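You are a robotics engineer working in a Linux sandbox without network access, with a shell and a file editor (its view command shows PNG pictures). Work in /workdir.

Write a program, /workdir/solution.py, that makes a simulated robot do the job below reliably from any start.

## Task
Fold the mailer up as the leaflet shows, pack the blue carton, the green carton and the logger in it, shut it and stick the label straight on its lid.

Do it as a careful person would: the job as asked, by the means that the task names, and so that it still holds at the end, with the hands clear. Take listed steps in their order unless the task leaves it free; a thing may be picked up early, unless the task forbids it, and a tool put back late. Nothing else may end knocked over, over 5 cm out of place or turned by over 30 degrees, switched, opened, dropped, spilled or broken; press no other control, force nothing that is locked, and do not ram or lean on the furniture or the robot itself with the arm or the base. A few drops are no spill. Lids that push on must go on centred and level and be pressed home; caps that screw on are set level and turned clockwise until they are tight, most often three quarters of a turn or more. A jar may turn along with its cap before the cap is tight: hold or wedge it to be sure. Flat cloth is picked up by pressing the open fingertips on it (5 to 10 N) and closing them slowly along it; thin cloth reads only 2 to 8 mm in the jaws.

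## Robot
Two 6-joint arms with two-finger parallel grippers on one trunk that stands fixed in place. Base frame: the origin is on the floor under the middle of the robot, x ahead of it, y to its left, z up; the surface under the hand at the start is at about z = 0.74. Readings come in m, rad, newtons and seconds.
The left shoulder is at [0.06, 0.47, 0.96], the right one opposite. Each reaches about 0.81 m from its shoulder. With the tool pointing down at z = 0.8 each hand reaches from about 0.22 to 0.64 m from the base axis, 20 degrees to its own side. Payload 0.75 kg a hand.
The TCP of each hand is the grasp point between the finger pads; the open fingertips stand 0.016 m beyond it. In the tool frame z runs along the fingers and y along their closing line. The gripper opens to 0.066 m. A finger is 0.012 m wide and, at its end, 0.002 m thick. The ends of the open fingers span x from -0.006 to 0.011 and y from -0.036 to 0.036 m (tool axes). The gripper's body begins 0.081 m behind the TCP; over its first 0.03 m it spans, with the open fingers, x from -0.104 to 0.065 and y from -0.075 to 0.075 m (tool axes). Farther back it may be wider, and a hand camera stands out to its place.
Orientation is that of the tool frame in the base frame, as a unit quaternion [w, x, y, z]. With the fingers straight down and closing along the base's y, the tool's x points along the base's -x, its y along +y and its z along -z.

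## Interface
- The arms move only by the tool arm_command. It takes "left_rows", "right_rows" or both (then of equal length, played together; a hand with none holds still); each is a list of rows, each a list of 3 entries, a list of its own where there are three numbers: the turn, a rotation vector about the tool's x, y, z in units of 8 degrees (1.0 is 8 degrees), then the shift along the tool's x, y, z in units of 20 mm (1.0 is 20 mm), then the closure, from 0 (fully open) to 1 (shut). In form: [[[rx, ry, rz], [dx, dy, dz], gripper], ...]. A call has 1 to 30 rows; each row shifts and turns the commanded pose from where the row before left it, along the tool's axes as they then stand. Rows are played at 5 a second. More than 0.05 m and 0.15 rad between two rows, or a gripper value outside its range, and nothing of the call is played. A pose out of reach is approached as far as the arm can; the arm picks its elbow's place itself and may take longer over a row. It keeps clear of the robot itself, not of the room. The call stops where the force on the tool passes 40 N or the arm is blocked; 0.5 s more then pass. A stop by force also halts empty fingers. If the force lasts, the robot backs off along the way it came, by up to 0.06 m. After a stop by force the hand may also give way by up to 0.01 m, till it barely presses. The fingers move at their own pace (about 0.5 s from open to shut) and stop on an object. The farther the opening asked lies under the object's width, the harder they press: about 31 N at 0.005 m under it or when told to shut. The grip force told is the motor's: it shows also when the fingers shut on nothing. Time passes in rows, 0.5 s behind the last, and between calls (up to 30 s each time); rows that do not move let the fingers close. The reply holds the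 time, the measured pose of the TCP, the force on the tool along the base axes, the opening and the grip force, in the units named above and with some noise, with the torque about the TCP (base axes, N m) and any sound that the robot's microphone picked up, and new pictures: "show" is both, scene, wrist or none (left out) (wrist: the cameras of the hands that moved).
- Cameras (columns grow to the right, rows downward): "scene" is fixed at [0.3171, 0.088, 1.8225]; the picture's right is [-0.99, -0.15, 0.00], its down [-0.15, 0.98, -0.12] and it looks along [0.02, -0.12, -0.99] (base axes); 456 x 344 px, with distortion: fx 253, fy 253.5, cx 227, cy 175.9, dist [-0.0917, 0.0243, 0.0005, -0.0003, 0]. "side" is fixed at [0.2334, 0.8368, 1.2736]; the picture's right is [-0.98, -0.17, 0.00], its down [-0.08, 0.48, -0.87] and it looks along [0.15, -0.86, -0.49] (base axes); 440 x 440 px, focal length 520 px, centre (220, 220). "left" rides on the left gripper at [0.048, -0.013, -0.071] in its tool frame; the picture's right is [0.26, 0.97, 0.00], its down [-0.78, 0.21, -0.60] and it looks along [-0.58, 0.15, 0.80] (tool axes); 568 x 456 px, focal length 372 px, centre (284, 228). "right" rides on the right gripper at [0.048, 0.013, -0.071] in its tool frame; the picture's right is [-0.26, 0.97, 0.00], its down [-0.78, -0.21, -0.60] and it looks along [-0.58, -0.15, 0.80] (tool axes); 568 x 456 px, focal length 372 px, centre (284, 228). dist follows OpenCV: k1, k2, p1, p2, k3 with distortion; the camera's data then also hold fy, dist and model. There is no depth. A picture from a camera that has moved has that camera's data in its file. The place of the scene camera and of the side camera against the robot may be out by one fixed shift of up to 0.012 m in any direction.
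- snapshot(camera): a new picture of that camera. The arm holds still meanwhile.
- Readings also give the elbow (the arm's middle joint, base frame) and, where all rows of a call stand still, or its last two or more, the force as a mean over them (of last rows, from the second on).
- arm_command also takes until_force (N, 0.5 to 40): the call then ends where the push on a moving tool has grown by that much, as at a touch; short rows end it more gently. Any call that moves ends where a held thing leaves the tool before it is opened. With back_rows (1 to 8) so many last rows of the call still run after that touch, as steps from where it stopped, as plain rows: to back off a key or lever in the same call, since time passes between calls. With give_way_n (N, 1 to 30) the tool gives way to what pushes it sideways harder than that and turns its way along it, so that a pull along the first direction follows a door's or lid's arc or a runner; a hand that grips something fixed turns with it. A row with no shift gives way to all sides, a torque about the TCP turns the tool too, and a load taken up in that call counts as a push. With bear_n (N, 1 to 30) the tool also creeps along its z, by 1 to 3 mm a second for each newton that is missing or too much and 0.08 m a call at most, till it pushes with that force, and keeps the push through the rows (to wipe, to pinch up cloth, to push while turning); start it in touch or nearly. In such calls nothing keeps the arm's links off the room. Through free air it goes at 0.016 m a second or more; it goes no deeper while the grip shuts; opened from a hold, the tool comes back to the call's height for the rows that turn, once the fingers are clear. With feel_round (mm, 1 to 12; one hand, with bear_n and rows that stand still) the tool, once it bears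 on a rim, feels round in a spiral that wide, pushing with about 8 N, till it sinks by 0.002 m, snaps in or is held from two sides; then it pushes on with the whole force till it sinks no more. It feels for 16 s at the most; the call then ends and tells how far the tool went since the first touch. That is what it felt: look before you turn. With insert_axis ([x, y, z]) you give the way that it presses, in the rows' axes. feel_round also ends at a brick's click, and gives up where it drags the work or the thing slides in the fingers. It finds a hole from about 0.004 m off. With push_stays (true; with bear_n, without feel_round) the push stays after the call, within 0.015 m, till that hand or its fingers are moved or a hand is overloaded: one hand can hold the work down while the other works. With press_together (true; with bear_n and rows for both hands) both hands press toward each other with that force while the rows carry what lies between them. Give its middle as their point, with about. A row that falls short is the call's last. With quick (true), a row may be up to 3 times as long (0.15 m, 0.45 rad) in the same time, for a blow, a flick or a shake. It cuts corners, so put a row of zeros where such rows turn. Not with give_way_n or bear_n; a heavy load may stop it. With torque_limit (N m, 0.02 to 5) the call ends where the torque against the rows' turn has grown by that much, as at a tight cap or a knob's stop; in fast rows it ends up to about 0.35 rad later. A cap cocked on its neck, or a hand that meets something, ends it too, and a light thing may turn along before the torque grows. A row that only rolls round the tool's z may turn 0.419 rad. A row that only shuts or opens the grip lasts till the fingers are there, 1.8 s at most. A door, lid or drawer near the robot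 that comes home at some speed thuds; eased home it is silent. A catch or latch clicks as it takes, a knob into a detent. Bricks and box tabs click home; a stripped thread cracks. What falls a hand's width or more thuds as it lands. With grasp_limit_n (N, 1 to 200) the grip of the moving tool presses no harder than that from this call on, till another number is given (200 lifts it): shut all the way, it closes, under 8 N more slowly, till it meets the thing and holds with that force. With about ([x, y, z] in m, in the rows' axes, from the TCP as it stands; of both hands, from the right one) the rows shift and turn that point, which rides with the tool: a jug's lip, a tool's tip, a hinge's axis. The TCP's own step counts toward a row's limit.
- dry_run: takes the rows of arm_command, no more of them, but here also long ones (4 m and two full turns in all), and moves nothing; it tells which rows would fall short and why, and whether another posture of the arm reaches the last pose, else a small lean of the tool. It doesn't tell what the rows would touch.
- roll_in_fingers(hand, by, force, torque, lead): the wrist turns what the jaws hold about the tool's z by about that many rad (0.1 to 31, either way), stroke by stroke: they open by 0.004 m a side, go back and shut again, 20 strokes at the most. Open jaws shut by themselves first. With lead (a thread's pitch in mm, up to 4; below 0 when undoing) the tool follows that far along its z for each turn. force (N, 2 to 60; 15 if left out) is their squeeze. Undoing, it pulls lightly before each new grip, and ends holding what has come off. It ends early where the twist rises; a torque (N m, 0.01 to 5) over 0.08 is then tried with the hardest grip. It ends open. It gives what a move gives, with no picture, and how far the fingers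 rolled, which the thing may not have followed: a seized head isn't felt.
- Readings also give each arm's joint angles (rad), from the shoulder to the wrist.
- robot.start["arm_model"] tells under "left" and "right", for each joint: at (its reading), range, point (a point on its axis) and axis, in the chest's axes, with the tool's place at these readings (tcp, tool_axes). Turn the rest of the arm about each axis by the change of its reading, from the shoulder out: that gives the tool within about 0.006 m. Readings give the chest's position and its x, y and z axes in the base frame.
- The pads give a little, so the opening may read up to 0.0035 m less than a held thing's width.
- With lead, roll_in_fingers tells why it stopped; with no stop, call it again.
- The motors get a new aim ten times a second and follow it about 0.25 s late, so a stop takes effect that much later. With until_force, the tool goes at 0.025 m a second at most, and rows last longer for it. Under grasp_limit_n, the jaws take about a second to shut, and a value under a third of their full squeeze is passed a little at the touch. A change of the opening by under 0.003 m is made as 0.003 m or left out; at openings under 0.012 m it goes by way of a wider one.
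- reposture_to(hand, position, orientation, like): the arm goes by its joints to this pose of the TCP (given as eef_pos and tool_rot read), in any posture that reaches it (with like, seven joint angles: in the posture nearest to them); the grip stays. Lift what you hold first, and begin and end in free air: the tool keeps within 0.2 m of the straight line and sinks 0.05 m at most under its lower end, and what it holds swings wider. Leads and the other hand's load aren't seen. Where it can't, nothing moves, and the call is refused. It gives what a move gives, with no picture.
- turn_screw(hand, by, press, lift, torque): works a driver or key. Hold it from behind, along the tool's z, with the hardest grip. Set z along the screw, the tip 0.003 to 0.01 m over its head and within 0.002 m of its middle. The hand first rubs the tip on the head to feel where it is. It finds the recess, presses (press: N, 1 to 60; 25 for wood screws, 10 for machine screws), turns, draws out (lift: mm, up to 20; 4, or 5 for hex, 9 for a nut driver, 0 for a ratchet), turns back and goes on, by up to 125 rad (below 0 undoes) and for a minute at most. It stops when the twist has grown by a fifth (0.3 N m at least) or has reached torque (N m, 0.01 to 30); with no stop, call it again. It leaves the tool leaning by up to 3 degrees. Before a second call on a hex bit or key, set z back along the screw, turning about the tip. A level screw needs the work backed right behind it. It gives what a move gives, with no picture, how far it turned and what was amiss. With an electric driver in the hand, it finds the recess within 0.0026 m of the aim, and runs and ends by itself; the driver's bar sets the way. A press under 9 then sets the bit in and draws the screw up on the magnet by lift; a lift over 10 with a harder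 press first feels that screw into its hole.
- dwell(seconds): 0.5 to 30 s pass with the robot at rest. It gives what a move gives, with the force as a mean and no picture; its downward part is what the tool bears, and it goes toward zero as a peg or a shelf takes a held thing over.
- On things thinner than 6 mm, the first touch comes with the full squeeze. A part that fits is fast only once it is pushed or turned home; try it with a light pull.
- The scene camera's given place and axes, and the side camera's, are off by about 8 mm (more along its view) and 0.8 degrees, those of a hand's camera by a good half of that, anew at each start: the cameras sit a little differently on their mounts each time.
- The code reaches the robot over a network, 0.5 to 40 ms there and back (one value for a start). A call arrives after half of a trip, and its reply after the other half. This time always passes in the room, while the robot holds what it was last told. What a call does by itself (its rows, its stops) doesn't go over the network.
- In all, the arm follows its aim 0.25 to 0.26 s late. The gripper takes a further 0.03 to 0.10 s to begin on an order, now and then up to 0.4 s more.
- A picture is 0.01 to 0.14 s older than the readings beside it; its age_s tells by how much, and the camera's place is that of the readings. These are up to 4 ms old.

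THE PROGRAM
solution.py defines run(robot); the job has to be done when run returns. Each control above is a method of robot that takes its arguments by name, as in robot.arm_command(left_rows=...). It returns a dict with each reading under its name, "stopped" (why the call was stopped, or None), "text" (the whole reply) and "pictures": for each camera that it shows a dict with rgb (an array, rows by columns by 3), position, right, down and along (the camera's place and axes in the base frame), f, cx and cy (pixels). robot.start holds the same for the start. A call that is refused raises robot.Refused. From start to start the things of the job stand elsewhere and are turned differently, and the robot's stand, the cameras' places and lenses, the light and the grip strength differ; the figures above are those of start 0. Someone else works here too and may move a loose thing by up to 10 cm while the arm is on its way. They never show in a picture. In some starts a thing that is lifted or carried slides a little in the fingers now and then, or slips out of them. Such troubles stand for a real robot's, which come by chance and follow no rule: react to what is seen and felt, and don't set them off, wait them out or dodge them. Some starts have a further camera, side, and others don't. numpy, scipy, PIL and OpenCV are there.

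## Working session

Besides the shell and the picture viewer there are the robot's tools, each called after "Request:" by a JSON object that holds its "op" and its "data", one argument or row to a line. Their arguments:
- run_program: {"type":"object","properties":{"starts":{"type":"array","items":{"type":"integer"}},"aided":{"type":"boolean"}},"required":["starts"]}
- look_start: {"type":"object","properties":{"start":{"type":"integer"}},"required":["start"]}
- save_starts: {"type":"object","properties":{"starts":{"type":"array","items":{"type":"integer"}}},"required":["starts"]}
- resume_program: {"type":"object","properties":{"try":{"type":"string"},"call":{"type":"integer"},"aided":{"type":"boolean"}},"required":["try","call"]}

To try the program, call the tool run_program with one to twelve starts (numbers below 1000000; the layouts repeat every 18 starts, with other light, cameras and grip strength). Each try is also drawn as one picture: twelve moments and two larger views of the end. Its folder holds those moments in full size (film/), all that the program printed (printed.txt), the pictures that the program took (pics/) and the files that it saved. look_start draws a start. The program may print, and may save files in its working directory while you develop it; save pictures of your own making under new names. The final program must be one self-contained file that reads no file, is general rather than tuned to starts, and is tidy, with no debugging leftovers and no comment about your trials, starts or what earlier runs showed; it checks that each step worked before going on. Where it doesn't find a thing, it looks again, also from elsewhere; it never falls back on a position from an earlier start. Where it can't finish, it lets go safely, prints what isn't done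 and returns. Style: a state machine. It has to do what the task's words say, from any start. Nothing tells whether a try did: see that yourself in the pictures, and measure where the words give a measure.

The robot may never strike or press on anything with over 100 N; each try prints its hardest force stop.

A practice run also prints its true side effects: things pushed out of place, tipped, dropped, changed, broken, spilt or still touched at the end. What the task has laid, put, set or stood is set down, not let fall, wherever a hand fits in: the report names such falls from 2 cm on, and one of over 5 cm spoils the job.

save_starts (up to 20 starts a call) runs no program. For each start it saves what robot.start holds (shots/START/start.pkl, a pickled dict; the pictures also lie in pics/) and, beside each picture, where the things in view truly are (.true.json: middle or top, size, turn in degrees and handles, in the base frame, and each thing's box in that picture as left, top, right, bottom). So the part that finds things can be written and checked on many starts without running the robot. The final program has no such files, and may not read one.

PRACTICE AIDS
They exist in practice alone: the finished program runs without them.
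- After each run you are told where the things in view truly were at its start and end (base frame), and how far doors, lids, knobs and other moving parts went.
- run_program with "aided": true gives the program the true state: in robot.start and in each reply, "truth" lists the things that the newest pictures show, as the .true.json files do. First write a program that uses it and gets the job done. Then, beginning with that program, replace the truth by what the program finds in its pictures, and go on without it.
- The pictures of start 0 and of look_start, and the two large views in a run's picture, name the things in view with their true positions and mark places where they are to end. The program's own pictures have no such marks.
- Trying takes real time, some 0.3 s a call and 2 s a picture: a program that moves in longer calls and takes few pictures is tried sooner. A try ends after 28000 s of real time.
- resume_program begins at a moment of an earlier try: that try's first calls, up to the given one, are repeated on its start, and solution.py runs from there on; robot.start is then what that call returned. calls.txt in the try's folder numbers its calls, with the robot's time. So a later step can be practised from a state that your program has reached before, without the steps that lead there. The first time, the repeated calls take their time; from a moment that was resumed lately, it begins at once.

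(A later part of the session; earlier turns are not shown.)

```bash
cd /workdir; cat dev/p6_run.py dev/p7_main.py
```

```text
# ---------------------------------------------------------------- packing and labelling

BERTHS = {'blue carton': 1, 'green carton': -1, 'logger': 0}     # left, right and between them
LABEL_AT = (1.3, -20, 57)
STIFF, BITE = 30, 14     # the label's end that stays straight, and how much of it the pads take
STATIONS = ((0.38, 0.35), (0.3, 0.46), (0.5, 0.42), (0.48, 0.18), (0.3, 0.18))     # where a hand's camera searches its side


def relative(thing, to):
    return Thing((thing.p - to.p) @ to.R, to.R.T @ thing.R)


def absolute(thing, to):
    return Thing(to.p + to.R @ thing.p, to.R @ thing.R)


def carrying(held, p, R, opening=0.0):
    """The hand's pose that brings a held thing to a position, in millimetres, and an orientation."""
    R = R @ held.R.T
    return Pose(mm(*p) - R @ held.p, R, opening / 1000)


def item_grip(size):
    """Where an item sits in the hand that takes it by its long sides, leaning back."""
    depth = 9 if size[2] < 19 else 11 if size[2] < 25 else 13
    return relative(Thing(np.zeros(3), np.eye(3)), reach_to('left', (0, 0, size[2] / 2 - depth), (0, 15, 180)))


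def pinch_label(label, pitch, turn, opening, back=0, up=0, ahead=0):
    """The hand astride the label's free end, its pads pitched down; as it closes, the lower pad rises and bends the end up."""
    pads = rot(Y, pitch)
    R = frame(pads @ rot(Z, turn) @ X, -pads @ Z)
    gap = max(opening - 2, 0)
    below = np.clip((pads @ [BITE, 0, gap])[2], 0, 7)
    c, s = cos_sin(max(0, pitch - np.degrees(np.arctan2(gap, BITE))))
    tip = mm(STIFF * (1 - c) - LABEL[0] / 2 + ahead, 0, STIFF * s - below + up) + pads @ mm(BITE, 0, 0)
    return Pose(label.p + label.R @ (tip - R @ mm(2.3, opening / 2, TIP * 1000 + back)), label.R @ R, opening / 1000)


class Packing(Folding):
    """The acts that fill and label the mailer."""

    def __init__(self, robot):
        super().__init__(robot)
        self.things, self.sizes, self.label_at = {}, dict(ITEMS, label=LABEL), None

    def aim_camera(self, hand, target, distance, tilt):
        arm = self.arms[hand]
        R = reach_to(hand, (0, 0, 0), tilt).R
        p = target - R @ (arm.mount[0] @ unit([0, -0.2, 1]) * distance + arm.mount[1])
        return Pose(arm.raised(p, R, 0.86), R, OPEN)

    def watch(self, hand, at, distance):
        """A pose in the mailer's frame from which the hand's camera looks at a point from the side."""
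        R = reach_to(hand, at, (28, -16, 92)).R
        mount = self.arms[hand].mount
        return Pose(mm(*at) - R @ (mount[0] @ unit([0, -0.25, 1]) * distance + mount[1]), R, OPEN)

    def spot(self, name, picture):
        """Note where the label or an item lies, if the picture shows it."""
        found = find_label(picture) if name == 'label' else find_item(picture, name)
        if found:
            self.things[name], self.sizes[name] = found
        return bool(found)

    def search(self, name, hand):
        """Look for a thing where it was last seen, then all over this hand's side of the table, then over the other."""
        stations = [(hand, self.things[name].p)] if name in self.things else []
        stations += [(side, np.array([x, SIDE[side] * y, TABLE + 0.04])) for side in (hand, OTHER[hand]) for x, y in STATIONS]
        for side, target in stations:
            self.fly({side: self.aim_camera(side, target, 0.33, (-5, 0, 65)), OTHER[side]: aside(OTHER[side])})
            if self.spot(name, self.look(side)):
                return
        raise Trouble(f'the {name} is nowhere to be seen')

    def nudge(self, name, by):
        """Press on an item and slide it away from the robot's stand."""
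        hand, item = 'left', self.things[name]
        tools = [rot(Y, 8) @ frame(-Z, way) for way in (Y, -Y)]
        R = min(tools, key=lambda R: self.arms[hand].strain(item.p, R))

        def top(ahead, lift, push=NO_PUSH):
            return Pose(item.p + ahead * X + mm(0, 0, self.sizes[name][2] / 2 + lift) - R @ mm(2.3, 0, TIP * 1000), R, 0.02, push)

        self.fly({hand: top(0, 70)})
        self.drive({hand: [top(0, 10)]}, step=0.012)
        self.drive({hand: [top(0, 0), top(0, 0, -7 * Z), top(by, 0, 3 * X - 7 * Z), top(by, 0), top(by, 70)]}, step=0.004, touching=True)
        self.things[name] = item._replace(p=item.p + by * X)

    def fetch(self, name):
        """Hover over an item till it is seen to lie where it was expected, then grip it and lift it."""
        hand = 'left'

        def grips(lift, opening):
            item = self.things[name]
            return [carrying(item_grip(self.sizes[name]), 1000 * item.p + lift * Z, item.R @ rot(Z, half), opening) for half in (0, 180)]

        def cramped(pose):
            return 0.008 - self.room.gap(hand_points(pose.opening) @ pose.R.T + pose.p, False).min()

        def grip(lift, opening):
            return min(grips(lift, opening), key=lambda pose: np.linalg.norm(pose.R - chosen.R))

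        for _ in range(6):
            chosen = min(grips(0, 60), key=lambda pose: max(0, self.arms[hand].strain(pose.p, pose.R)) + 20 * max(0, cramped(pose)))
            self.fly({hand: grip(85, 66), OTHER[hand]: aside(OTHER[hand])})
            if not self.spot(name, self.look(hand)):
                self.search(name, hand)
            elif np.linalg.norm(grip(0, 60).p - chosen.p) < 0.012 and np.linalg.norm(grip(0, 60).R - chosen.R) < 0.3:
                if cramped(grip(0, 60)) <= 0:
                    break
                self.nudge(name, cramped(grip(0, 60)) + 0.012)
        else:
            raise Setback(f'the {name} cannot be gripped where it lies')
        width = self.sizes[name][1]
        self.drive({hand: [grip(30, width + 18)]})
        self.drive({hand: [grip(0, width + 18)]}, step=0.006)
        self.drive({hand: [grip(0, 0)]}, touching=True, rest=3)
        self.gauge(hand, width - 5, width + 2, f'the {name} is not between the fingers')
        self.loads[hand] = grip(0, width)
        self.drive({hand: [grip(30, 0)]}, step=0.01)

    def sight_held(self, hand, name, held, camera, shifts, turns):
        """Where a carried thing sits in the hand."""
        tool, near = Thing(*self.arms[hand].pose()), camera == hand
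        size = np.subtract(self.sizes[name], 1.3 * near)     # from so near, rounded edges make it look smaller
        thing, share = fit_box([self.look(camera)], name, size, absolute(held, tool), shifts, turns, (70, 40) * near + (24, 14, 8, 5, 3))
        if share < 0.3:
            self.put_back()
            raise Setback(f'the {name} is not seen to sit in the fingers')
        return relative(thing, tool)

    def pack(self, name):
        """Carry an item over and lower it to the floor; by a side wall the hand leans in, to keep its finger off the wall."""
        hand, side = 'left', BERTHS[name]
        if self.rehearsed is None and hand not in self.loads:
            self.fetch(name)
        _, width, height = self.sizes[name]
        held, R = item_grip(self.sizes[name]), rot(X, 12 * side)

        def at(lift, opening=0, u=1):
            return carrying(held, np.array([u, 33 * side or -2.5, CARD * 1000 + lift]) + R @ [0, side * width / 2, height / 2], R, opening)

        self.hover({hand: at(95, u=-20), 'right': self.watch('right', (0, -20, 40), 0.38)})
        self.go(hand, [at(72)], step=0.012)
        self.gauge(hand, width - 5, width + 2, f'the {name} has slipped out of the fingers')
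        if self.rehearsed is None:
            held = self.sight_held(hand, name, held, hand, (10, 1, 4), (0.5, 6, 1))
        self.go(hand, [at(66), at(36)], step=0.008)
        for lift in (22, 10, 0):
            self.work(hand, [at(lift)], step=0.003, rest=1)
            if self.rehearsed is None and self.arms[hand].pose()[0][2] > self.arms[hand].aimed()[0][2] + 0.006:
                lift += 5
                break
        self.work(hand, [at(lift), at(lift, width + 6)], rest=3)
        if self.rehearsed is None:
            del self.loads[hand]
        self.go(hand, [at(lift + 25, width + 6)], step=0.008)
        self.go(hand, [at(60, width + 6, -4), at(105, width + 6, -22)])

    def label_grip(self):
        """The flattest pitch of the pads, and their turn, with which the hand gets at the label."""
        def cost(grip):
            poses = [pinch_label(self.things['label'], *grip, *row) for row in ((66, 30, 45), (66, 30), (66,), (34,), (22,), (0,))]
            gap = min(self.room.gap(hand_points(pose.opening) @ pose.R.T + pose.p, False).min() for pose in poses)
            return max(0.4, (0.012 - gap) / 0.01, *(self.arms['right'].strain(pose.p, pose.R) for pose in poses)) + grip[0] / 50 + abs(grip[1]) / 150

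        return min(((pitch, turn) for pitch in range(52, 73, 2) for turn in range(-30, 31, 5)), key=cost)

    def peel_label(self):
        """Pinch the label's free end and draw it off the feeder."""
        hand, ahead = 'right', (0, 2, -1, 3, 1)[self.attempt]

        def pinch(opening, back=0, up=0):
            return pinch_label(self.things['label'], *self.grip, opening, back, up, ahead)

        for _ in range(4):
            before, self.grip = self.things['label'], self.label_grip()
            self.fly({hand: pinch(66, 30, 45), OTHER[hand]: aside(OTHER[hand])})
            if not self.spot('label', self.look(hand)):
                self.search('label', hand)
            elif np.linalg.norm(self.things['label'].p - before.p) < 0.012:
                break
        else:
            raise Setback('the label is not seen from close by')
        self.drive({hand: [pinch(66, 30, 12)]}, step=0.012)
        self.spot('label', self.look(hand))
        self.drive({hand: [pinch(66, 30), pinch(66)]}, step=0.006)
        self.drive({hand: [pinch(opening) for opening in (*range(62, 5, -4), 0)]}, touching=True, rest=4)
        if self.arms[hand].width > 0.004:
            self.drive({hand: [pinch(opening) for opening in (22, 34, 66)] + [pinch(66, 30), pinch(66, 30, 45)]}, step=0.008, touching=True)
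            raise Setback("the label's end has not come flat between the pads")
        self.loads[hand] = pinch(0)
        self.drive({hand: [pinch(0, 0, up) for up in (10, 25, 50, 105)]}, step=0.006, touching=True)

    def stick_label(self):
        """Set the label's far edge on the lid, lay the rest down, and draw the finger out from under it."""
        hand, other, pitch = 'right', 'left', 48
        (u, v, z), half, limp = LABEL_AT, LABEL[0] / 2, LABEL[0] - STIFF
        tool = frame(rot(Y, pitch) @ X, -Z)
        hanging = tool.T @ rot(Y, pitch + 5)
        held = Thing(mm(2.3, 0, TIP * 1000 + STIFF - BITE - 6) + hanging @ mm(half - STIFF, 0, 0), hanging)

        def edge(lift, ahead=0, opening=0):
            slope = rot(Y, np.degrees(np.arcsin(-(tool @ held.R)[2, 0])))
            at = np.array([u + half + ahead, v, z + lift]) - half * slope @ X - opening / 2 * tool[:, 1]
            return carrying(held, at, slope, opening)

        def laid(height, back=0, opening=0):
            c, s = cos_sin(pitch + 6)
            return edge(height - limp * s, limp * c - np.sqrt((limp - 0.6) ** 2 - height ** 2) - back, opening)

        def press(lift):
            return reach_to(other, (u + 28, v, z + 1 + lift), (42, -18, 60), 0)

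        if self.rehearsed is None and hand not in self.loads:
            self.peel_label()
        self.hover({hand: edge(30), other: self.watch(other, (u + 20, v, z + 15), 0.27)})
        for lift in (12, 5):
            if self.rehearsed is None:
                held = self.sight_held(hand, 'label', held, other, (6, 3, 1.5), (1.5, 2, 3))
            self.go(hand, [edge(lift)], step=0.006)
        self.work(hand, [edge(0)] + [laid(height) for height in (42, 34, 25, 16, 8, 1)], step=0.002)
        if self.rehearsed is None:
            del self.loads[hand]
        self.go(other, [press(60)])
        self.hold(other, press(0), 8)
        self.work(hand, [laid(1, 0, 14)], rest=2)
        self.work(hand, [laid(0, 28, 14)], step=0.003)
        self.go(hand, [shifted(laid(0, 33, 14), 0, 0, 50)])
        self.release()

    def smooth_label(self, hand):
        """Press the label down all over."""
        u, v, _ = self.label_at

        def dab(across, opening, lift, force=0):
            at = (u, SIDE[hand] * (v + across), LABEL_AT[2] + 1.5 + lift)
            return reach_to(hand, at, (22, 0, 90), opening, 0, (0, 0, -force))

        self.hover({hand: dab(0, 12, 60)})
        for across, opening in ((0, 12), (0, 64), (-19, 64), (-19, 12), (19, 12), (19, 64)):
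            self.go(hand, [dab(across, opening, 8)], rest=1)
            self.work(hand, [dab(across, opening, *row) for row in ((0, 0), (0, 7), (0, 7), (0, 0), (8, 0))], step=0.004)
        self.go(hand, [dab(19, 64, 60)])
        self.smoothed = self.rehearsed is None

    def put_back(self):
        """Set whatever a hand carries down where it was taken."""
        for hand, pose in list(self.loads.items()):
            self.fly({hand: shifted(pose, 0, 0, 60)})
            self.drive({hand: [shifted(pose, 0, 0, 2)._replace(opening=0.0)]}, step=0.006, touching=True)
            opened = shifted(pose, 0, 0, 2)._replace(opening=pose.opening + 0.016)
            del self.loads[hand]
            self.drive({hand: [opened] * 3 + [shifted(opened, 0, 0, 70)]}, step=0.012, touching=True)


# ---------------------------------------------------------------- the job

State = namedtuple('State', 'name acts done outcomes tries later', defaults=[[{}], 4, None])
SURVEY = ((60, 90, 0.30, (0, 0, 0)), (30, 110, 0.24, (10, -20, -35)), (70, 60, 0.30, (18, -8, 80)),
          (40, 60, 0.25, (45, -25, 0)), (20, 100, 0.24, (5, -20, 115)))


class Job(Packing):
    """The states of the job, and the looking that tells whether each is reached."""

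    def __init__(self, robot):
        super().__init__(robot)
        self.pictures, self.smoothed = [], False

    def find_blank(self):
        """Look for the flat blank from above, with the hands drawn back, or else spread wide."""
        for goal in (aside, lambda hand: shifted(aside(hand), 100, 300 * SIDE[hand], 0)):
            self.fly({hand: goal(hand) for hand in HANDS})
            picture = self.look('scene')
            place, score = find_flat_blank(picture)
            if score > 0.5:
                return place, picture
        raise Setback('the flat mailer is not to be seen')

    def calibrate_on_blank(self):
        """Calibrate the arms and the cameras on pictures of the blank, and return these."""
        place, picture = self.find_blank()
        pictures = [picture] + [self.look(name) for name in self.fixed if name != 'scene']
        for hand in HANDS:
            for u, v, distance, tilt in SURVEY:
                target = placed(reach_to(hand, (u, v, -16), (0, 0, 0)), place).p
                self.fly({hand: self.aim_camera(hand, target, distance + 0.02 * self.attempt, tilt)})
                pictures.append(self.look(hand))
            self.fly({hand: aside(hand)})
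        if apart(place, self.find_blank()[0]) > 0.012:
            raise Setback('the mailer has moved')
        self.place = calibrate(self, pictures, place)
        self.pictures = pictures + [dict(prepare(self.robot.start['pictures'][name]), name=name) for name in self.fixed]
        for picture in self.pictures:
            picture['pose'] = self.fixed.get(picture['name']) or self.arms[picture['name']].camera(picture['q'])

    def survey(self):
        """Find the mailer, the items and the label, and map what stands on the table."""
        if self.place is None:
            self.calibrate_on_blank()
        for name in (*ITEMS, 'label'):
            self.search(name, 'right' if name == 'label' else 'left')
        self.room = Room(self.arms, find_taken(self.pictures, self.things['green carton']), self.things['label'])

    def inspect(self, outcomes=({},)):
        """Measure the mailer's place and creases; where the pictures do not bear the result out, look again from elsewhere."""
        for distance, tilt in ((0.36, (11, 5, 65)), (0.44, (0, 0, 40)), (0.42, (5, -8, 100))):
            targets = {hand: reach_to(hand, (20, 70 if self.angles[hand + ' outer'] < 60 else 25, 20), (0, 0, 0)) for hand in HANDS}
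            self.fly({hand: self.aim_camera(hand, placed(targets[hand], self.place).p, distance, tilt) for hand in HANDS})
            self.pictures = [self.look(name) for name in (*HANDS, 'scene')]
            place, angles, wrong = find_mailer(self.pictures, self.place, self.angles, outcomes)
            moved, self.place = apart(place, self.place), place
            if wrong < 0.2 and moved < 0.05:
                self.angles = angles
                return
        raise Trouble('the mailer does not look as it should')

    def confirm(self, hands):
        """Whether the mailer seems to lie where it was last seen."""
        pictures = [self.look(name) for name in (*hands, 'scene')[:2]]
        place, _, poses = fit_mailer(pictures, self.place, self.angles, [], (20, 12, 6, 3))
        return apart(place, self.place) < 0.006 and mismatch(pictures, poses, self.angles) < 0.3

    def end_walls(self, hand):
        """The angles of the front and the back wall, as one hand sees them while the other holds them."""
        self.fly({hand: self.aim_camera(hand, origin(self.place) + mm(0, 0, 20), 0.36, (11, 5, 65))})
        pictures = [self.look(hand), self.look('scene')]
        poses = [seen_from(self.place, picture['pose']) for picture in pictures]
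        guesses = [{**self.angles, 'front': a, 'back': b} for a in range(72, 93, 4) for b in range(72, 93, 4)]
        angles = fit_mailer(pictures, self.place, max(guesses, key=partial(likeness, pictures, poses)), ['front', 'back', 'lid'], (12, 6, 3, 3))[1]
        return np.array([angles['front'], angles['back']])

    def edge_height(self, name):
        R, t = panel_poses(self.angles)[name]
        return 1000 * (BLANK[name][3] @ R.T + t)[:, 2].max() - CARD * 500

    def packed(self, name):
        return not self.loads and shows_inside(self.pictures[:2], self.place, name)

    def labelled(self):
        """Whether the label lies on the lid, straight and within its edges."""
        mailer = Thing(origin(self.place), rot(Z, self.place[2]))
        label, share = fit_box(self.pictures[:2], 'label', LABEL, absolute(Thing(mm(*LABEL_AT), np.eye(3)), mailer), (10, 10, 1), (0, 0, 6))
        label = relative(label, mailer)
        self.label_at = 1000 * label.p
        return share > 0.45 and abs(label.R[1, 0]) < 0.14 and abs(label.p[0]) < 0.015

    def states(self):
        def bend(title, acts, name, least, expected):
            """The more often a crease has been worked, the less is asked of it."""
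            outcomes = [{name: angle} for angle in (expected, *range(0, 118 if expected > 78 else 93, 6))]
            return State(title, acts, lambda: self.angles[name] >= least - 2 * self.attempt, outcomes)

        def pry(title, acts, name):
            return bend(title, acts, name, 0, 15)._replace(done=lambda: self.edge_height(name) >= (11 if name == 'front' else 7), tries=5)

        def either(act, *arguments):
            return [partial(act, *arguments, hand) for hand in HANDS]

        def roll(hand, first):
            upright = {'front': 88, 'back': 86, hand + ' outer': 90, hand + ' top': 84, hand + ' inner': 96,
                       **{f'{side} {wall} ear': 104 if first and side != hand else 90 for side in HANDS for wall in ('front', 'back')}}
            sprung = [{hand + ' outer': a, hand + ' top': b, hand + ' inner': b + 14} for a in range(30, 91, 10) for b in range(0, 64, 7)]
            return [State(f'roll the {hand} inner wall in', [partial(self.roll_side, hand)], partial(self.rolled, hand), [upright] + sprung),
                    State(f'lock the {hand} side wall', [partial(self.lock_side, hand)], lambda: self.clicks >= 2 or self.attempt > 2)]

        bent = [{'tuck': 52, 'lid': -10}] + [{'lid': a, 'tuck': b} for a in range(-24, 25, 8) for b in range(10, 91, 10)]
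        shut = [{'lid': 90, 'tuck': 88, 'left wing': 89, 'right wing': 89}]
        shut += [{'lid': a, 'tuck': b} for a in range(-20, 76, 7) for b in (55, 70, 85)]
        return [
            State('survey the table', [self.survey], lambda: self.room is not None),
            *(pry(f'pry the {hand} side flap', [partial(self.pry, (0, 210.6), (0, 1), 36, 10, hand)], hand + ' inner') for hand in HANDS),
            pry('pry the front wall', either(self.pry, (-108.8, 75), (-1, 0), 38, 10), 'front'),
            bend('raise the front wall', either(self.raise_front), 'front', 68, 76),
            pry('pry the tuck flap', either(self.pry, (263, 40), (1, 0), 32, 11), 'tuck'),
            bend('raise the back wall', either(self.raise_back), 'back', 68, 77),
            *(bend(f'fold the {hand} {wall} ear in', [partial(self.fold_ear, wall, hand)], f'{hand} {wall} ear', 70, 79)
              for hand in HANDS for wall in ('back', 'front')),
            *(bend(f'raise the {hand} side wall', [partial(self.raise_side, hand)], hand + ' outer', 28, 43) for hand in HANDS[::-1]),
            *roll('left', True), *roll('right', False),
            *(State(f'pack the {name}', [partial(self.pack, name)], partial(self.packed, name), tries=5) for name in ITEMS),
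            *(bend(f'fold the {hand} wing in', [partial(self.fold_wing, hand)], hand + ' wing', 76, 85) for hand in HANDS),
            bend('bend the tuck flap', either(self.fold_tuck), 'tuck', 42, 52)._replace(outcomes=bent),
            State('shut the lid', either(self.shut_lid), lambda: self.angles['lid'] > 85, shut, later=self.stick_label),
            State('stick the label on', [self.stick_label], self.labelled, tries=5),
            State('smooth the label', either(self.smooth_label), lambda: self.labelled() and self.smoothed, tries=2)]

    def achieve(self, state):
        """Act and look, till the state's goal is seen to hold."""
        self.attempt = 0
        while not state.done():
            if self.attempt == state.tries:
                raise Trouble(f'it did not work in {state.tries} attempts')
            outcomes = [{}, *state.outcomes]
            try:
                (self.bring(state.acts, state.later) if self.room else state.acts[0])()
                outcomes = state.outcomes
            except Setback as setback:
                print(f'{state.name}: {setback}')
                self.back_off()
            if self.room:
                self.inspect(outcomes)
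            self.attempt += 1

    def work_through(self):
        """Go through the states in order; return the names of those that are not done."""
        states = self.states()
        for k, state in enumerate(states):
            try:
                self.achieve(state)
            except (Trouble, Setback) as trouble:
                print(f'could not {state.name}: {trouble}')
                return [state.name for state in states[k:]]
        return []

    def finish(self):
        """Let go of everything and draw the hands back."""
        for step in (self.back_off, self.put_back, lambda: self.fly({hand: aside(hand) for hand in HANDS})):
            try:
                step()
            except Setback as trouble:
                print(f'while drawing back: {trouble}')


def run(robot):
    job = Job(robot)
    undone = job.work_through()
    job.finish()
    print('not done: ' + '; '.join(undone) if undone else 'the mailer is folded, packed, shut and labelled')
```

```bash
cd /workdir; cat dev/p1_base.py dev/p2_arm.py
```

```text
import re
from collections import namedtuple
from functools import partial

import cv2
import numpy as np
from scipy.optimize import least_squares
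from scipy.spatial.transform import Rotation

HANDS = ('left', 'right')
SIDE = {'left': 1, 'right': -1}
OTHER = {'left': 'right', 'right': 'left'}
X, Y, Z = np.eye(3)
DOWN = np.diag([-1.0, 1.0, -1.0])
TABLE = 0.74
CARD = 0.0028
OPEN = 0.066
TIP = 0.016
CELL = 0.005
FIRST_CELL = np.array([0.15, -0.6])

ITEMS = {'blue carton': (92, 44, 30), 'green carton': (82, 40, 20), 'logger': (70, 36, 18)}     # sizes in mm
BOARD = (130, 230, 8)
LABEL = (90, 60, 0.1)
FEEDER, FEEDER_AT = (118, 120, 75), (38, 0, -37.5)     # its middle as seen from the label

Thing = namedtuple('Thing', 'p R')


class Setback(Exception):
    """An attempt at a step has to be broken off."""


class Trouble(Exception):
    """A step did not work and cannot be mended."""


# ---------------------------------------------------------------- geometry

def unit(v):
    v = np.asarray(v, float)
    return v / np.linalg.norm(v)


def from_rotvec(v):
    return cv2.Rodrigues(np.asarray(v, float))[0]


def to_rotvec(R):
    return Rotation.from_matrix(R).as_rotvec()


def from_quat(q):
    return Rotation.from_quat([q[1], q[2], q[3], q[0]]).as_matrix()


def rot(axis, degrees):
    return from_rotvec(unit(axis) * np.radians(degrees))


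def frame(z, y):
    """Tool orientation with the fingers along z and the closing line as near to y as it can be."""
    z = unit(z)
    y = unit(np.asarray(y, float) - z * np.dot(y, z))
    return np.column_stack([np.cross(y, z), y, z])


def wrap(degrees, period=360.0):
    return (degrees + period / 2) % period - period / 2


def mm(*values):
    return np.array(values, float) / 1000


def cos_sin(degrees):
    return np.cos(np.radians(degrees)), np.sin(np.radians(degrees))


def origin(place):
    """The point on the table under a place, which is (x, y, yaw in degrees)."""
    return np.array([place[0], place[1], TABLE])


def apart(a, b):
    """How far the mailer's walls move between two places."""
    return np.hypot(*(a - b)[:2]) + 0.1 * np.radians(abs(a[2] - b[2]))


def sample(image, pixels, outside=None, interpolation=cv2.INTER_LINEAR):
    shape = pixels.shape[:-1]
    grid = pixels.reshape(-1, shape[-1], 2).astype(np.float32)
    border = dict(borderMode=cv2.BORDER_REPLICATE) if outside is None else dict(borderValue=outside)
    return cv2.remap(image, grid[..., 0], grid[..., 1], interpolation, **border).reshape(*shape, *image.shape[2:])


# ---------------------------------------------------------------- the blank

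def make_blank():
    """Each panel's parent, a point and the axis of its crease, and its outline on the flat blank.

    The mailer's frame has u toward the lid, v to the left and its origin under the middle of the floor.
    """
    def mirrored(half):
        return half + [(u, -v) for u, v in reversed(half)]

    panels = {
        'floor': (None, (0, 0), (0, 1), mirrored([(-54, 95.8), (54, 95.8)])),
        'front': ('floor', (-54, 0), (0, 1),
                  mirrored([(-54, 92.4), (-108.8, 92.4), (-108.8, 12), (-101, 8.5), (-98, 3)])),
        'back': ('floor', (54, 0), (0, -1), mirrored([(54, 92.4), (108.9, 92.4)])),
        'lid': ('back', (108.9, 0), (0, -1), mirrored([(108.9, 84.4), (214.3, 84.4)])),
        'tuck': ('lid', (214.3, 0), (0, -1),
                 mirrored([(214.3, 80), (240, 80), (249, 78), (256, 73), (261, 66), (263, 58)]))}
    ear = [(56.8, 92.4), (56.8, 138), (61, 142), (91, 142), (105.3, 118), (107, 92.4)]
    wing = [(112, 84.4), (114, 93), (121, 104), (137, 119), (156.5, 130), (191, 130), (207, 84.4)]
    inner = [(51, 157.4), (48.5, 210.6), (38, 210.6), (36.5, 213.4), (20, 213.4), (18.5, 210.6)]
    for side, s in SIDE.items():
        for name, parent, v, outline in (
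                ('back ear', 'back', 92.4, ear),
                ('front ear', 'front', 92.4, [(-u, v) for u, v in ear]),
                ('wing', 'lid', 84.4, wing),
                ('outer', 'floor', 95.8, [(-55, 95.8), (55, 95.8), (55, 150.8), (-55, 150.8)]),
                ('top', side + ' outer', 150.8, [(-51, 150.8), (51, 150.8), (51, 157.4), (-51, 157.4)]),
                ('inner', side + ' top', 157.4, inner + [(-u, v) for u, v in reversed(inner)])):
            panels[side + ' ' + name] = (parent, (0, s * v), (s, 0), [(u, s * v) for u, v in outline])
    half = CARD * 500
    return {name: (parent, mm(*point, half), np.array([*axis, 0.0]), np.array([mm(u, v, half) for u, v in outline]))
            for name, (parent, point, axis, outline) in panels.items()}


BLANK = make_blank()


def panel_poses(angles):
    """Turn and shift that take each panel from the flat blank to its place, for crease angles in degrees."""
    poses = {'floor': (np.eye(3), np.zeros(3))}
    for name, (parent, point, axis, _) in BLANK.items():
        if parent:
            R, t = poses[parent]
            fold = from_rotvec(axis * np.radians(angles.get(name, 0.0)))
            poses[name] = (R @ fold, t + R @ (point - fold @ point))
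    return poses


def rolled(angles, hand):
    return angles[hand + ' outer'] > 80 and angles[hand + ' top'] + angles[hand + ' inner'] > 165


def owner(points):
    """The number of the panel that covers each point of the flat blank, or -1."""
    return sample(OWNERS, (points[..., None, :2] + 0.3) * 2000, -1, cv2.INTER_NEAREST)[..., 0]


def make_edges(step=0.005):
    """A map of the flat blank, and points round each panel: its number, place, outward direction, and whether it is a cut."""
    owners, edges = np.full((1200, 1200), -1, np.float32), []
    for k, (_, _, _, outline) in enumerate(BLANK.values()):
        cv2.fillPoly(owners, [np.round((outline[:, :2] + 0.3) * 2000).astype(np.int32)], k)
        ahead = np.roll(outline, -1, 0)
        sense = np.sign(np.cross(outline, ahead)[:, 2].sum())
        for a, b in zip(outline, ahead):
            count = max(1, round(np.linalg.norm(b - a) / step))
            edges += [(k, a + (b - a) * (i + 0.5) / count, np.cross(unit(b - a), Z) * sense) for i in range(count)]
    return owners, *map(np.array, zip(*edges))


OWNERS, EDGE_PANELS, EDGE_POINTS, EDGE_OUTWARD = make_edges()
EDGE_CUT = owner(EDGE_POINTS + 0.0009 * EDGE_OUTWARD) < 0


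def folded(angles, panels=EDGE_PANELS, points=EDGE_POINTS):
    """Where points of the flat blank are on the folded mailer."""
    R, t = map(np.array, zip(*panel_poses(angles).values()))
    return (R[panels] @ points[..., None])[..., 0] + t[panels]


# ---------------------------------------------------------------- the arms

JOINTS = [0, 1, 3, 4, 5, 6]
FRICTION = mm(2.2, 1.5, 7.2, 1.8, 2.8, 1.8)     # rad by which a joint trails its command
LOADED = mm(0.0, 1.65, 0.0, 0.0, 0.0, 0.0)      # more of that for each N m of the arm's weight
SAG = mm(0.0, 2.2, 2.0, 4.0, 2.5, 1.0)          # rad by which a joint yields to each N m of that weight
STIFFNESS = np.array([80.0, 250, 200, 70, 60, 12])     # N m for each rad
PLAY = np.radians([0.03, 0.03, 0.03, 0.12, 0.12, 0.2])     # what the calibration leaves unexplained
NO_PUSH = np.zeros(3)

Pose = namedtuple('Pose', 'p R opening push', defaults=[NO_PUSH])


class Arm:
    """Kinematics of one arm, its calibration, and an estimate of the command that it holds."""

    def __init__(self, start, hand):
        model, chest = start['arm_model'][hand], np.array(start['chest position'])
        self.hand = hand
        self.at = np.array(model['at'])[JOINTS]
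        self.range = np.array(model['range'])[JOINTS]
        self.points = np.array(model['point'])[JOINTS] + chest
        self.axes = np.array([unit(model['axis'][i]) for i in JOINTS])
        self.tcp = np.array(model['tcp']) + chest
        self.tool = Rotation.from_matrix(np.array(model['tool_axes']).T).as_matrix()
        self.offset, self.shift = np.zeros(6), np.zeros(3)
        along = unit([-0.578, SIDE[hand] * 0.153, 0.8016])
        right = unit(np.cross(along, Z))
        self.mount = (np.column_stack([right, np.cross(along, right), along]), mm(48, -SIDE[hand] * 12.7, -72))
        self.read(start)
        self.restart()
        self.opening = self.width

    def chain(self, q):
        R, t, points, axes = np.eye(3), np.zeros(3), [], []
        for point, axis, angle in zip(self.points, self.axes, q - self.at):
            points.append(R @ point + t)
            axes.append(R @ axis)
            turn = from_rotvec(axis * angle)
            t = t + R @ (point - turn @ point)
            R = R @ turn
        return R @ self.tcp + t, R @ self.tool, np.array(points), np.array(axes)

    def solve(self, p, R, q):
        """Joint angles near q that give the pose, and by how much they miss it."""
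        for _ in range(60):
            p0, R0, points, axes = self.chain(q)
            error = np.r_[p - p0, 0.2 * to_rotvec(R @ R0.T)]
            if np.linalg.norm(error) < 2e-5:
                break
            J = np.vstack([np.cross(axes, p0 - points).T, 0.2 * axes.T])
            step = J.T @ np.linalg.solve(J @ J.T + 1e-5 * np.eye(6), error)
            q = np.clip(q + step * min(1.0, 0.3 / np.abs(step).max()), self.range[:, 0], self.range[:, 1])
        return q, np.linalg.norm(error)

    def posture(self, p, R):
        """Joint angles, elbow up, for any number of poses, and the distance from the shoulder to the wrist."""
        upper, lower, hand = 0.3059, 0.3, 0.2
        reach = p - hand * R[..., 2] - self.points[1]
        span = np.linalg.norm(reach, axis=-1)
        level = np.hypot(reach[..., 0], reach[..., 1])
        out = reach * [1, 1, 0] / level[..., None]
        rise = np.arctan2(reach[..., 2], level) + np.arccos(np.clip((upper ** 2 + span ** 2 - lower ** 2) / (2 * upper * span), -1, 1))
        bend = np.arccos(np.clip((span ** 2 - upper ** 2 - lower ** 2) / (2 * upper * lower), -1, 1))
        forearm = out * np.cos(rise - bend)[..., None] + Z * np.sin(rise - bend)[..., None]
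        axis = np.cross(forearm, R[..., 2])

        def turn(a, b, about):
            return -SIDE[self.hand] * np.arctan2((np.cross(a, b) * about).sum(-1), (a * b).sum(-1))

        return np.stack([turn(X, out, Z), 1.3734 - rise, bend + 0.1974, turn(np.cross(Z, out), axis, forearm),
                         np.arccos((forearm * R[..., 2]).sum(-1)), turn(axis, R[..., 1], R[..., 2])], -1), span

    def strain(self, p, R):
        """How near poses are to what the arm can do: under 0 is at ease, 1 is at a limit."""
        q, span = self.posture(p, R)
        return np.max([(span - 0.568) / 0.022, (0.19 - span) / 0.04, (0.42 - q[..., 4]) / 0.16, (q[..., 4] - 2.0) / 0.15,
                       (np.abs(q[..., 3]) - 2.5) / 0.35, (np.abs(q[..., 5]) - 2.75) / 0.2], 0)

    def raised(self, p, R, height):
        """The position lifted to the height, and drawn toward the shoulder as far as that takes."""
        p = np.array([p[0], p[1], max(p[2], height)])
        while self.posture(p, R)[1] > 0.58:
            p -= 0.003 * unit((p - 0.2 * R[:, 2] - self.points[1]) * [1, 1, 0])
        return p

    def softness(self, q):
        """How far each joint sags, and how far it trails."""
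        p, R, points, axes = self.chain(q)
        weights = ((1, 7.8, (points[1] + 2 * points[2]) / 3), (2, 7.4, (points[2] + points[4]) / 2),
                   (5, 8.8, 0.6 * points[4] + 0.4 * p - 0.01 * R[:, 0]))
        load = sum(w * np.cross(axes, c - points)[:, 2] * (np.arange(6) <= last) for last, w, c in weights)
        return SAG * load, FRICTION + LOADED * np.abs(load)

    def restart(self):
        """After a stop, the command lies where the arm is."""
        self.aim, self.wound, self.command = self.q, self.q, self.q + self.softness(self.q)[0]
        self.lean, self.push, self.trust, self.planted = np.zeros(6), NO_PUSH, 0, False

    def read(self, reply):
        hand = self.hand
        self.q = self.solve(reply[hand + '_eef_pos'] + self.shift, from_quat(reply[hand + '_tool_rot']),
                            np.array(reply[hand + '_joint angles'])[JOINTS])[0]
        self.width = reply[hand + '_gripper_width']
        self.force = np.array(reply[hand + '_wrist_force'])

    def adjust(self, offset, shift, mount):
        """Take over a calibration: the joints' offsets, a shift of the whole arm and the camera's mount."""
        self.offset, self.mount = offset, mount
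        self.shift, self.points, self.tcp = self.shift + shift, self.points + shift, self.tcp + shift

    def pose(self):
        """Where the tool truly is."""
        return self.chain(self.q + self.offset)[:2]

    def aimed(self):
        """Where the tool was last sent."""
        return self.chain(self.aim + self.offset)[:2]

    def burden(self):
        """The force that the tool exerts beyond its planned push, to judge by how far it lags."""
        p, R, points, axes = self.chain(self.aim + self.offset)
        J = np.cross(axes, p + TIP * R[:, 2] - points).T
        return np.linalg.solve(J / STIFFNESS @ J.T, J @ (self.aim - self.q))

    def camera(self, q):
        p, R = self.chain(q + self.offset)[:2]
        return R @ self.mount[0], p + R @ self.mount[1]

    def settle(self, before):
        """After a move through free air, the joints' friction tells where the command must lie."""
        sag, friction = self.softness(self.q)
        self.trust += 1
        lag = self.command - sag - self.q
        sliding = (np.abs(self.q - before) > 0.002) & (np.abs(self.lean) > 0.9)
        lag += max(0.3, 1 / self.trust) * (np.where(sliding, self.lean * friction, np.clip(lag, -friction, friction)) - lag)
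        self.command = self.q + sag + lag

    def rows(self, poses):
        """Rows that take the true tool through the poses, led ahead by the joints' friction, sag and push."""
        q, wound, lean, command, rows, plan = self.aim, self.wound, self.lean, self.command, [], []
        p0, R0 = self.chain(command)[:2]
        for p, R, opening, push in poses:
            q, miss = self.solve(p, R, q + self.offset)
            if miss > 0.002:
                raise Setback(f'the {self.hand} hand cannot reach {np.round(p, 3)}')
            points, axes = self.chain(q)[2:]
            q = q - self.offset
            goal = q + np.cross(axes, p + TIP * R[:, 2] - points) @ push / STIFFNESS
            wound, lean = goal, lean if self.planted else np.clip(lean + (goal - wound) / 0.0008, -1, 1)
            sag, friction = self.softness(q)
            ahead = wound + lean * friction + sag
            p1, R1 = self.chain(ahead)[:2]
            excess = max(1.0, np.linalg.norm(p1 - p0) / 0.046, np.linalg.norm(to_rotvec(R0.T @ R1)) / 0.14)
            command = command + (ahead - command) / excess
            p1, R1 = self.chain(command)[:2]
            rows.append([(to_rotvec(R0.T @ R1) / np.radians(8)).tolist(), (R0.T @ (p1 - p0) / 0.02).tolist(),
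                         float(np.clip(1 - opening / OPEN, 0, 1))])
            plan.append((q, wound, command, lean, push))
            p0, R0 = p1, R1
        return rows, plan


class Body:
    """Both arms and the cameras."""

    def __init__(self, robot):
        self.robot = robot
        self.arms = {hand: Arm(robot.start, hand) for hand in HANDS}
        self.fixed = {name: camera_pose(picture) for name, picture in robot.start['pictures'].items()
                      if name not in HANDS}
        self.reply, self.clicks = robot.start, 0
        self.loads = {}     # for a hand that carries something, the pose in which it took it

    def listen(self, reply):
        self.clicks += sum(line.count('click') for line in reply.get('text', '').splitlines() if line.startswith('heard'))
        return reply

    def take(self, reply):
        self.reply = self.listen(reply)
        for arm in self.arms.values():
            arm.read(reply)

    def move(self, ways, step=0.025, turn=0.11, touching=False, rest=0, **options):
        """Take the hands, in step, through their waypoints: position, orientation, opening and, if any, push."""
        poses = {hand: [] for hand in ways}
        now = {hand: (*self.arms[hand].aimed(), self.arms[hand].opening, self.arms[hand].push) for hand in ways}
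        for k in range(max(len(way) for way in ways.values())):
            goal = {hand: [a if b is None else b for a, b in zip(now[hand], (*way[min(k, len(way) - 1)], NO_PUSH))]
                    for hand, way in ways.items()}
            turns = {hand: to_rotvec(goal[hand][1] @ now[hand][1].T) for hand in ways}
            count = max(1, *(int(np.ceil(max(np.linalg.norm(goal[hand][0] - now[hand][0]) / step,
                                             np.linalg.norm(goal[hand][3] - now[hand][3]) / 4,
                                             np.linalg.norm(turns[hand]) / turn) - 0.1)) for hand in ways))
            for hand in ways:
                (p0, R0, w0, f0), (p1, _, w1, f1) = now[hand], goal[hand]
                poses[hand] += [(p0 + (p1 - p0) * t, from_rotvec(turns[hand] * t) @ R0, w0 + (w1 - w0) * t, f0 + (f1 - f0) * t)
                                for t in np.arange(1, count + 1) / count]
            now = goal
        return self.play({hand: way + way[-1:] * rest for hand, way in poses.items()}, touching, options)

    def travel(self, goals, height):
        """Take the hands up to the height, over to their goals by the joints, and down."""
        ways = {}
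        for hand, goal in goals.items():
            arm = self.arms[hand]
            p, R = arm.aimed()
            start = arm.solve(arm.raised(p, R, height), R, arm.aim + arm.offset)[0]
            above = arm.raised(goal.p, goal.R, height)
            end = arm.solve(above, goal.R, arm.posture(above, goal.R)[0])[0]
            way = [arm.chain(start + (end - start) * t)[:2] for t in np.linspace(0, 1, 9)]
            ways[hand] = [Pose(arm.raised(p, R, height - 0.01), R, arm.opening if k == 0 else goal.opening)
                          for k, (p, R) in enumerate(way)] + [goal]
        return self.move(ways, step=0.03, turn=0.12)

    def play(self, poses, touching, options):
        """Send one row for each pose; go on where a call only ended because a flap gave way between the jaws."""
        while poses:
            plans = {hand: self.arms[hand].rows(way[:30]) for hand, way in poses.items()}
            before = {hand: self.arms[hand].q for hand in poses}
            try:
                self.take(self.robot.arm_command(**{hand + '_rows': plan[0] for hand, plan in plans.items()}, show='none', **options))
            except self.robot.Refused as refusal:
                raise Setback(f'a move was refused: {refusal}')
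            stopped = self.reply['stopped']
            done = min(30, *(len(way) for way in poses.values()))
            gave = re.search(r'row (\d+).*held thing left', self.reply['text']) if touching or not self.loads else None
            if gave:
                done = min(done, int(gave[1]))
            for hand, way in poses.items():
                arm = self.arms[hand]
                arm.aim, arm.wound, arm.command, arm.lean, arm.push = plans[hand][1][done - 1]
                arm.last, arm.opening = way[done - 1], way[done - 1][2]
            if stopped or 'out of reach' in self.reply['text']:
                pressing = {hand: [arm.last] * 2 for hand, arm in self.arms.items() if arm.planted}
                for hand in HANDS if stopped else poses:
                    self.arms[hand].restart()
                if not gave or (pressing and not self.play(pressing, False, {})):
                    return False
                for hand in pressing:
                    self.arms[hand].planted = True
                done -= done > 1
            elif not touching and done == max(len(way) for way in poses.values()):
                for hand in poses:
                    if not self.arms[hand].push.any():
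                        self.arms[hand].settle(before[hand])
            poses = {hand: way[done:] for hand, way in poses.items() if way[done:]}
        return True

    def look(self, name):
        """A new picture, with the camera's calibrated pose."""
        picture = prepare(self.listen(self.robot.snapshot(camera=name))['pictures'][name])
        picture['name'] = name
        if name in HANDS:
            picture['q'] = self.arms[name].q
        picture['pose'] = self.arms[name].camera(picture['q']) if name in HANDS else self.fixed[name]
        return picture
```

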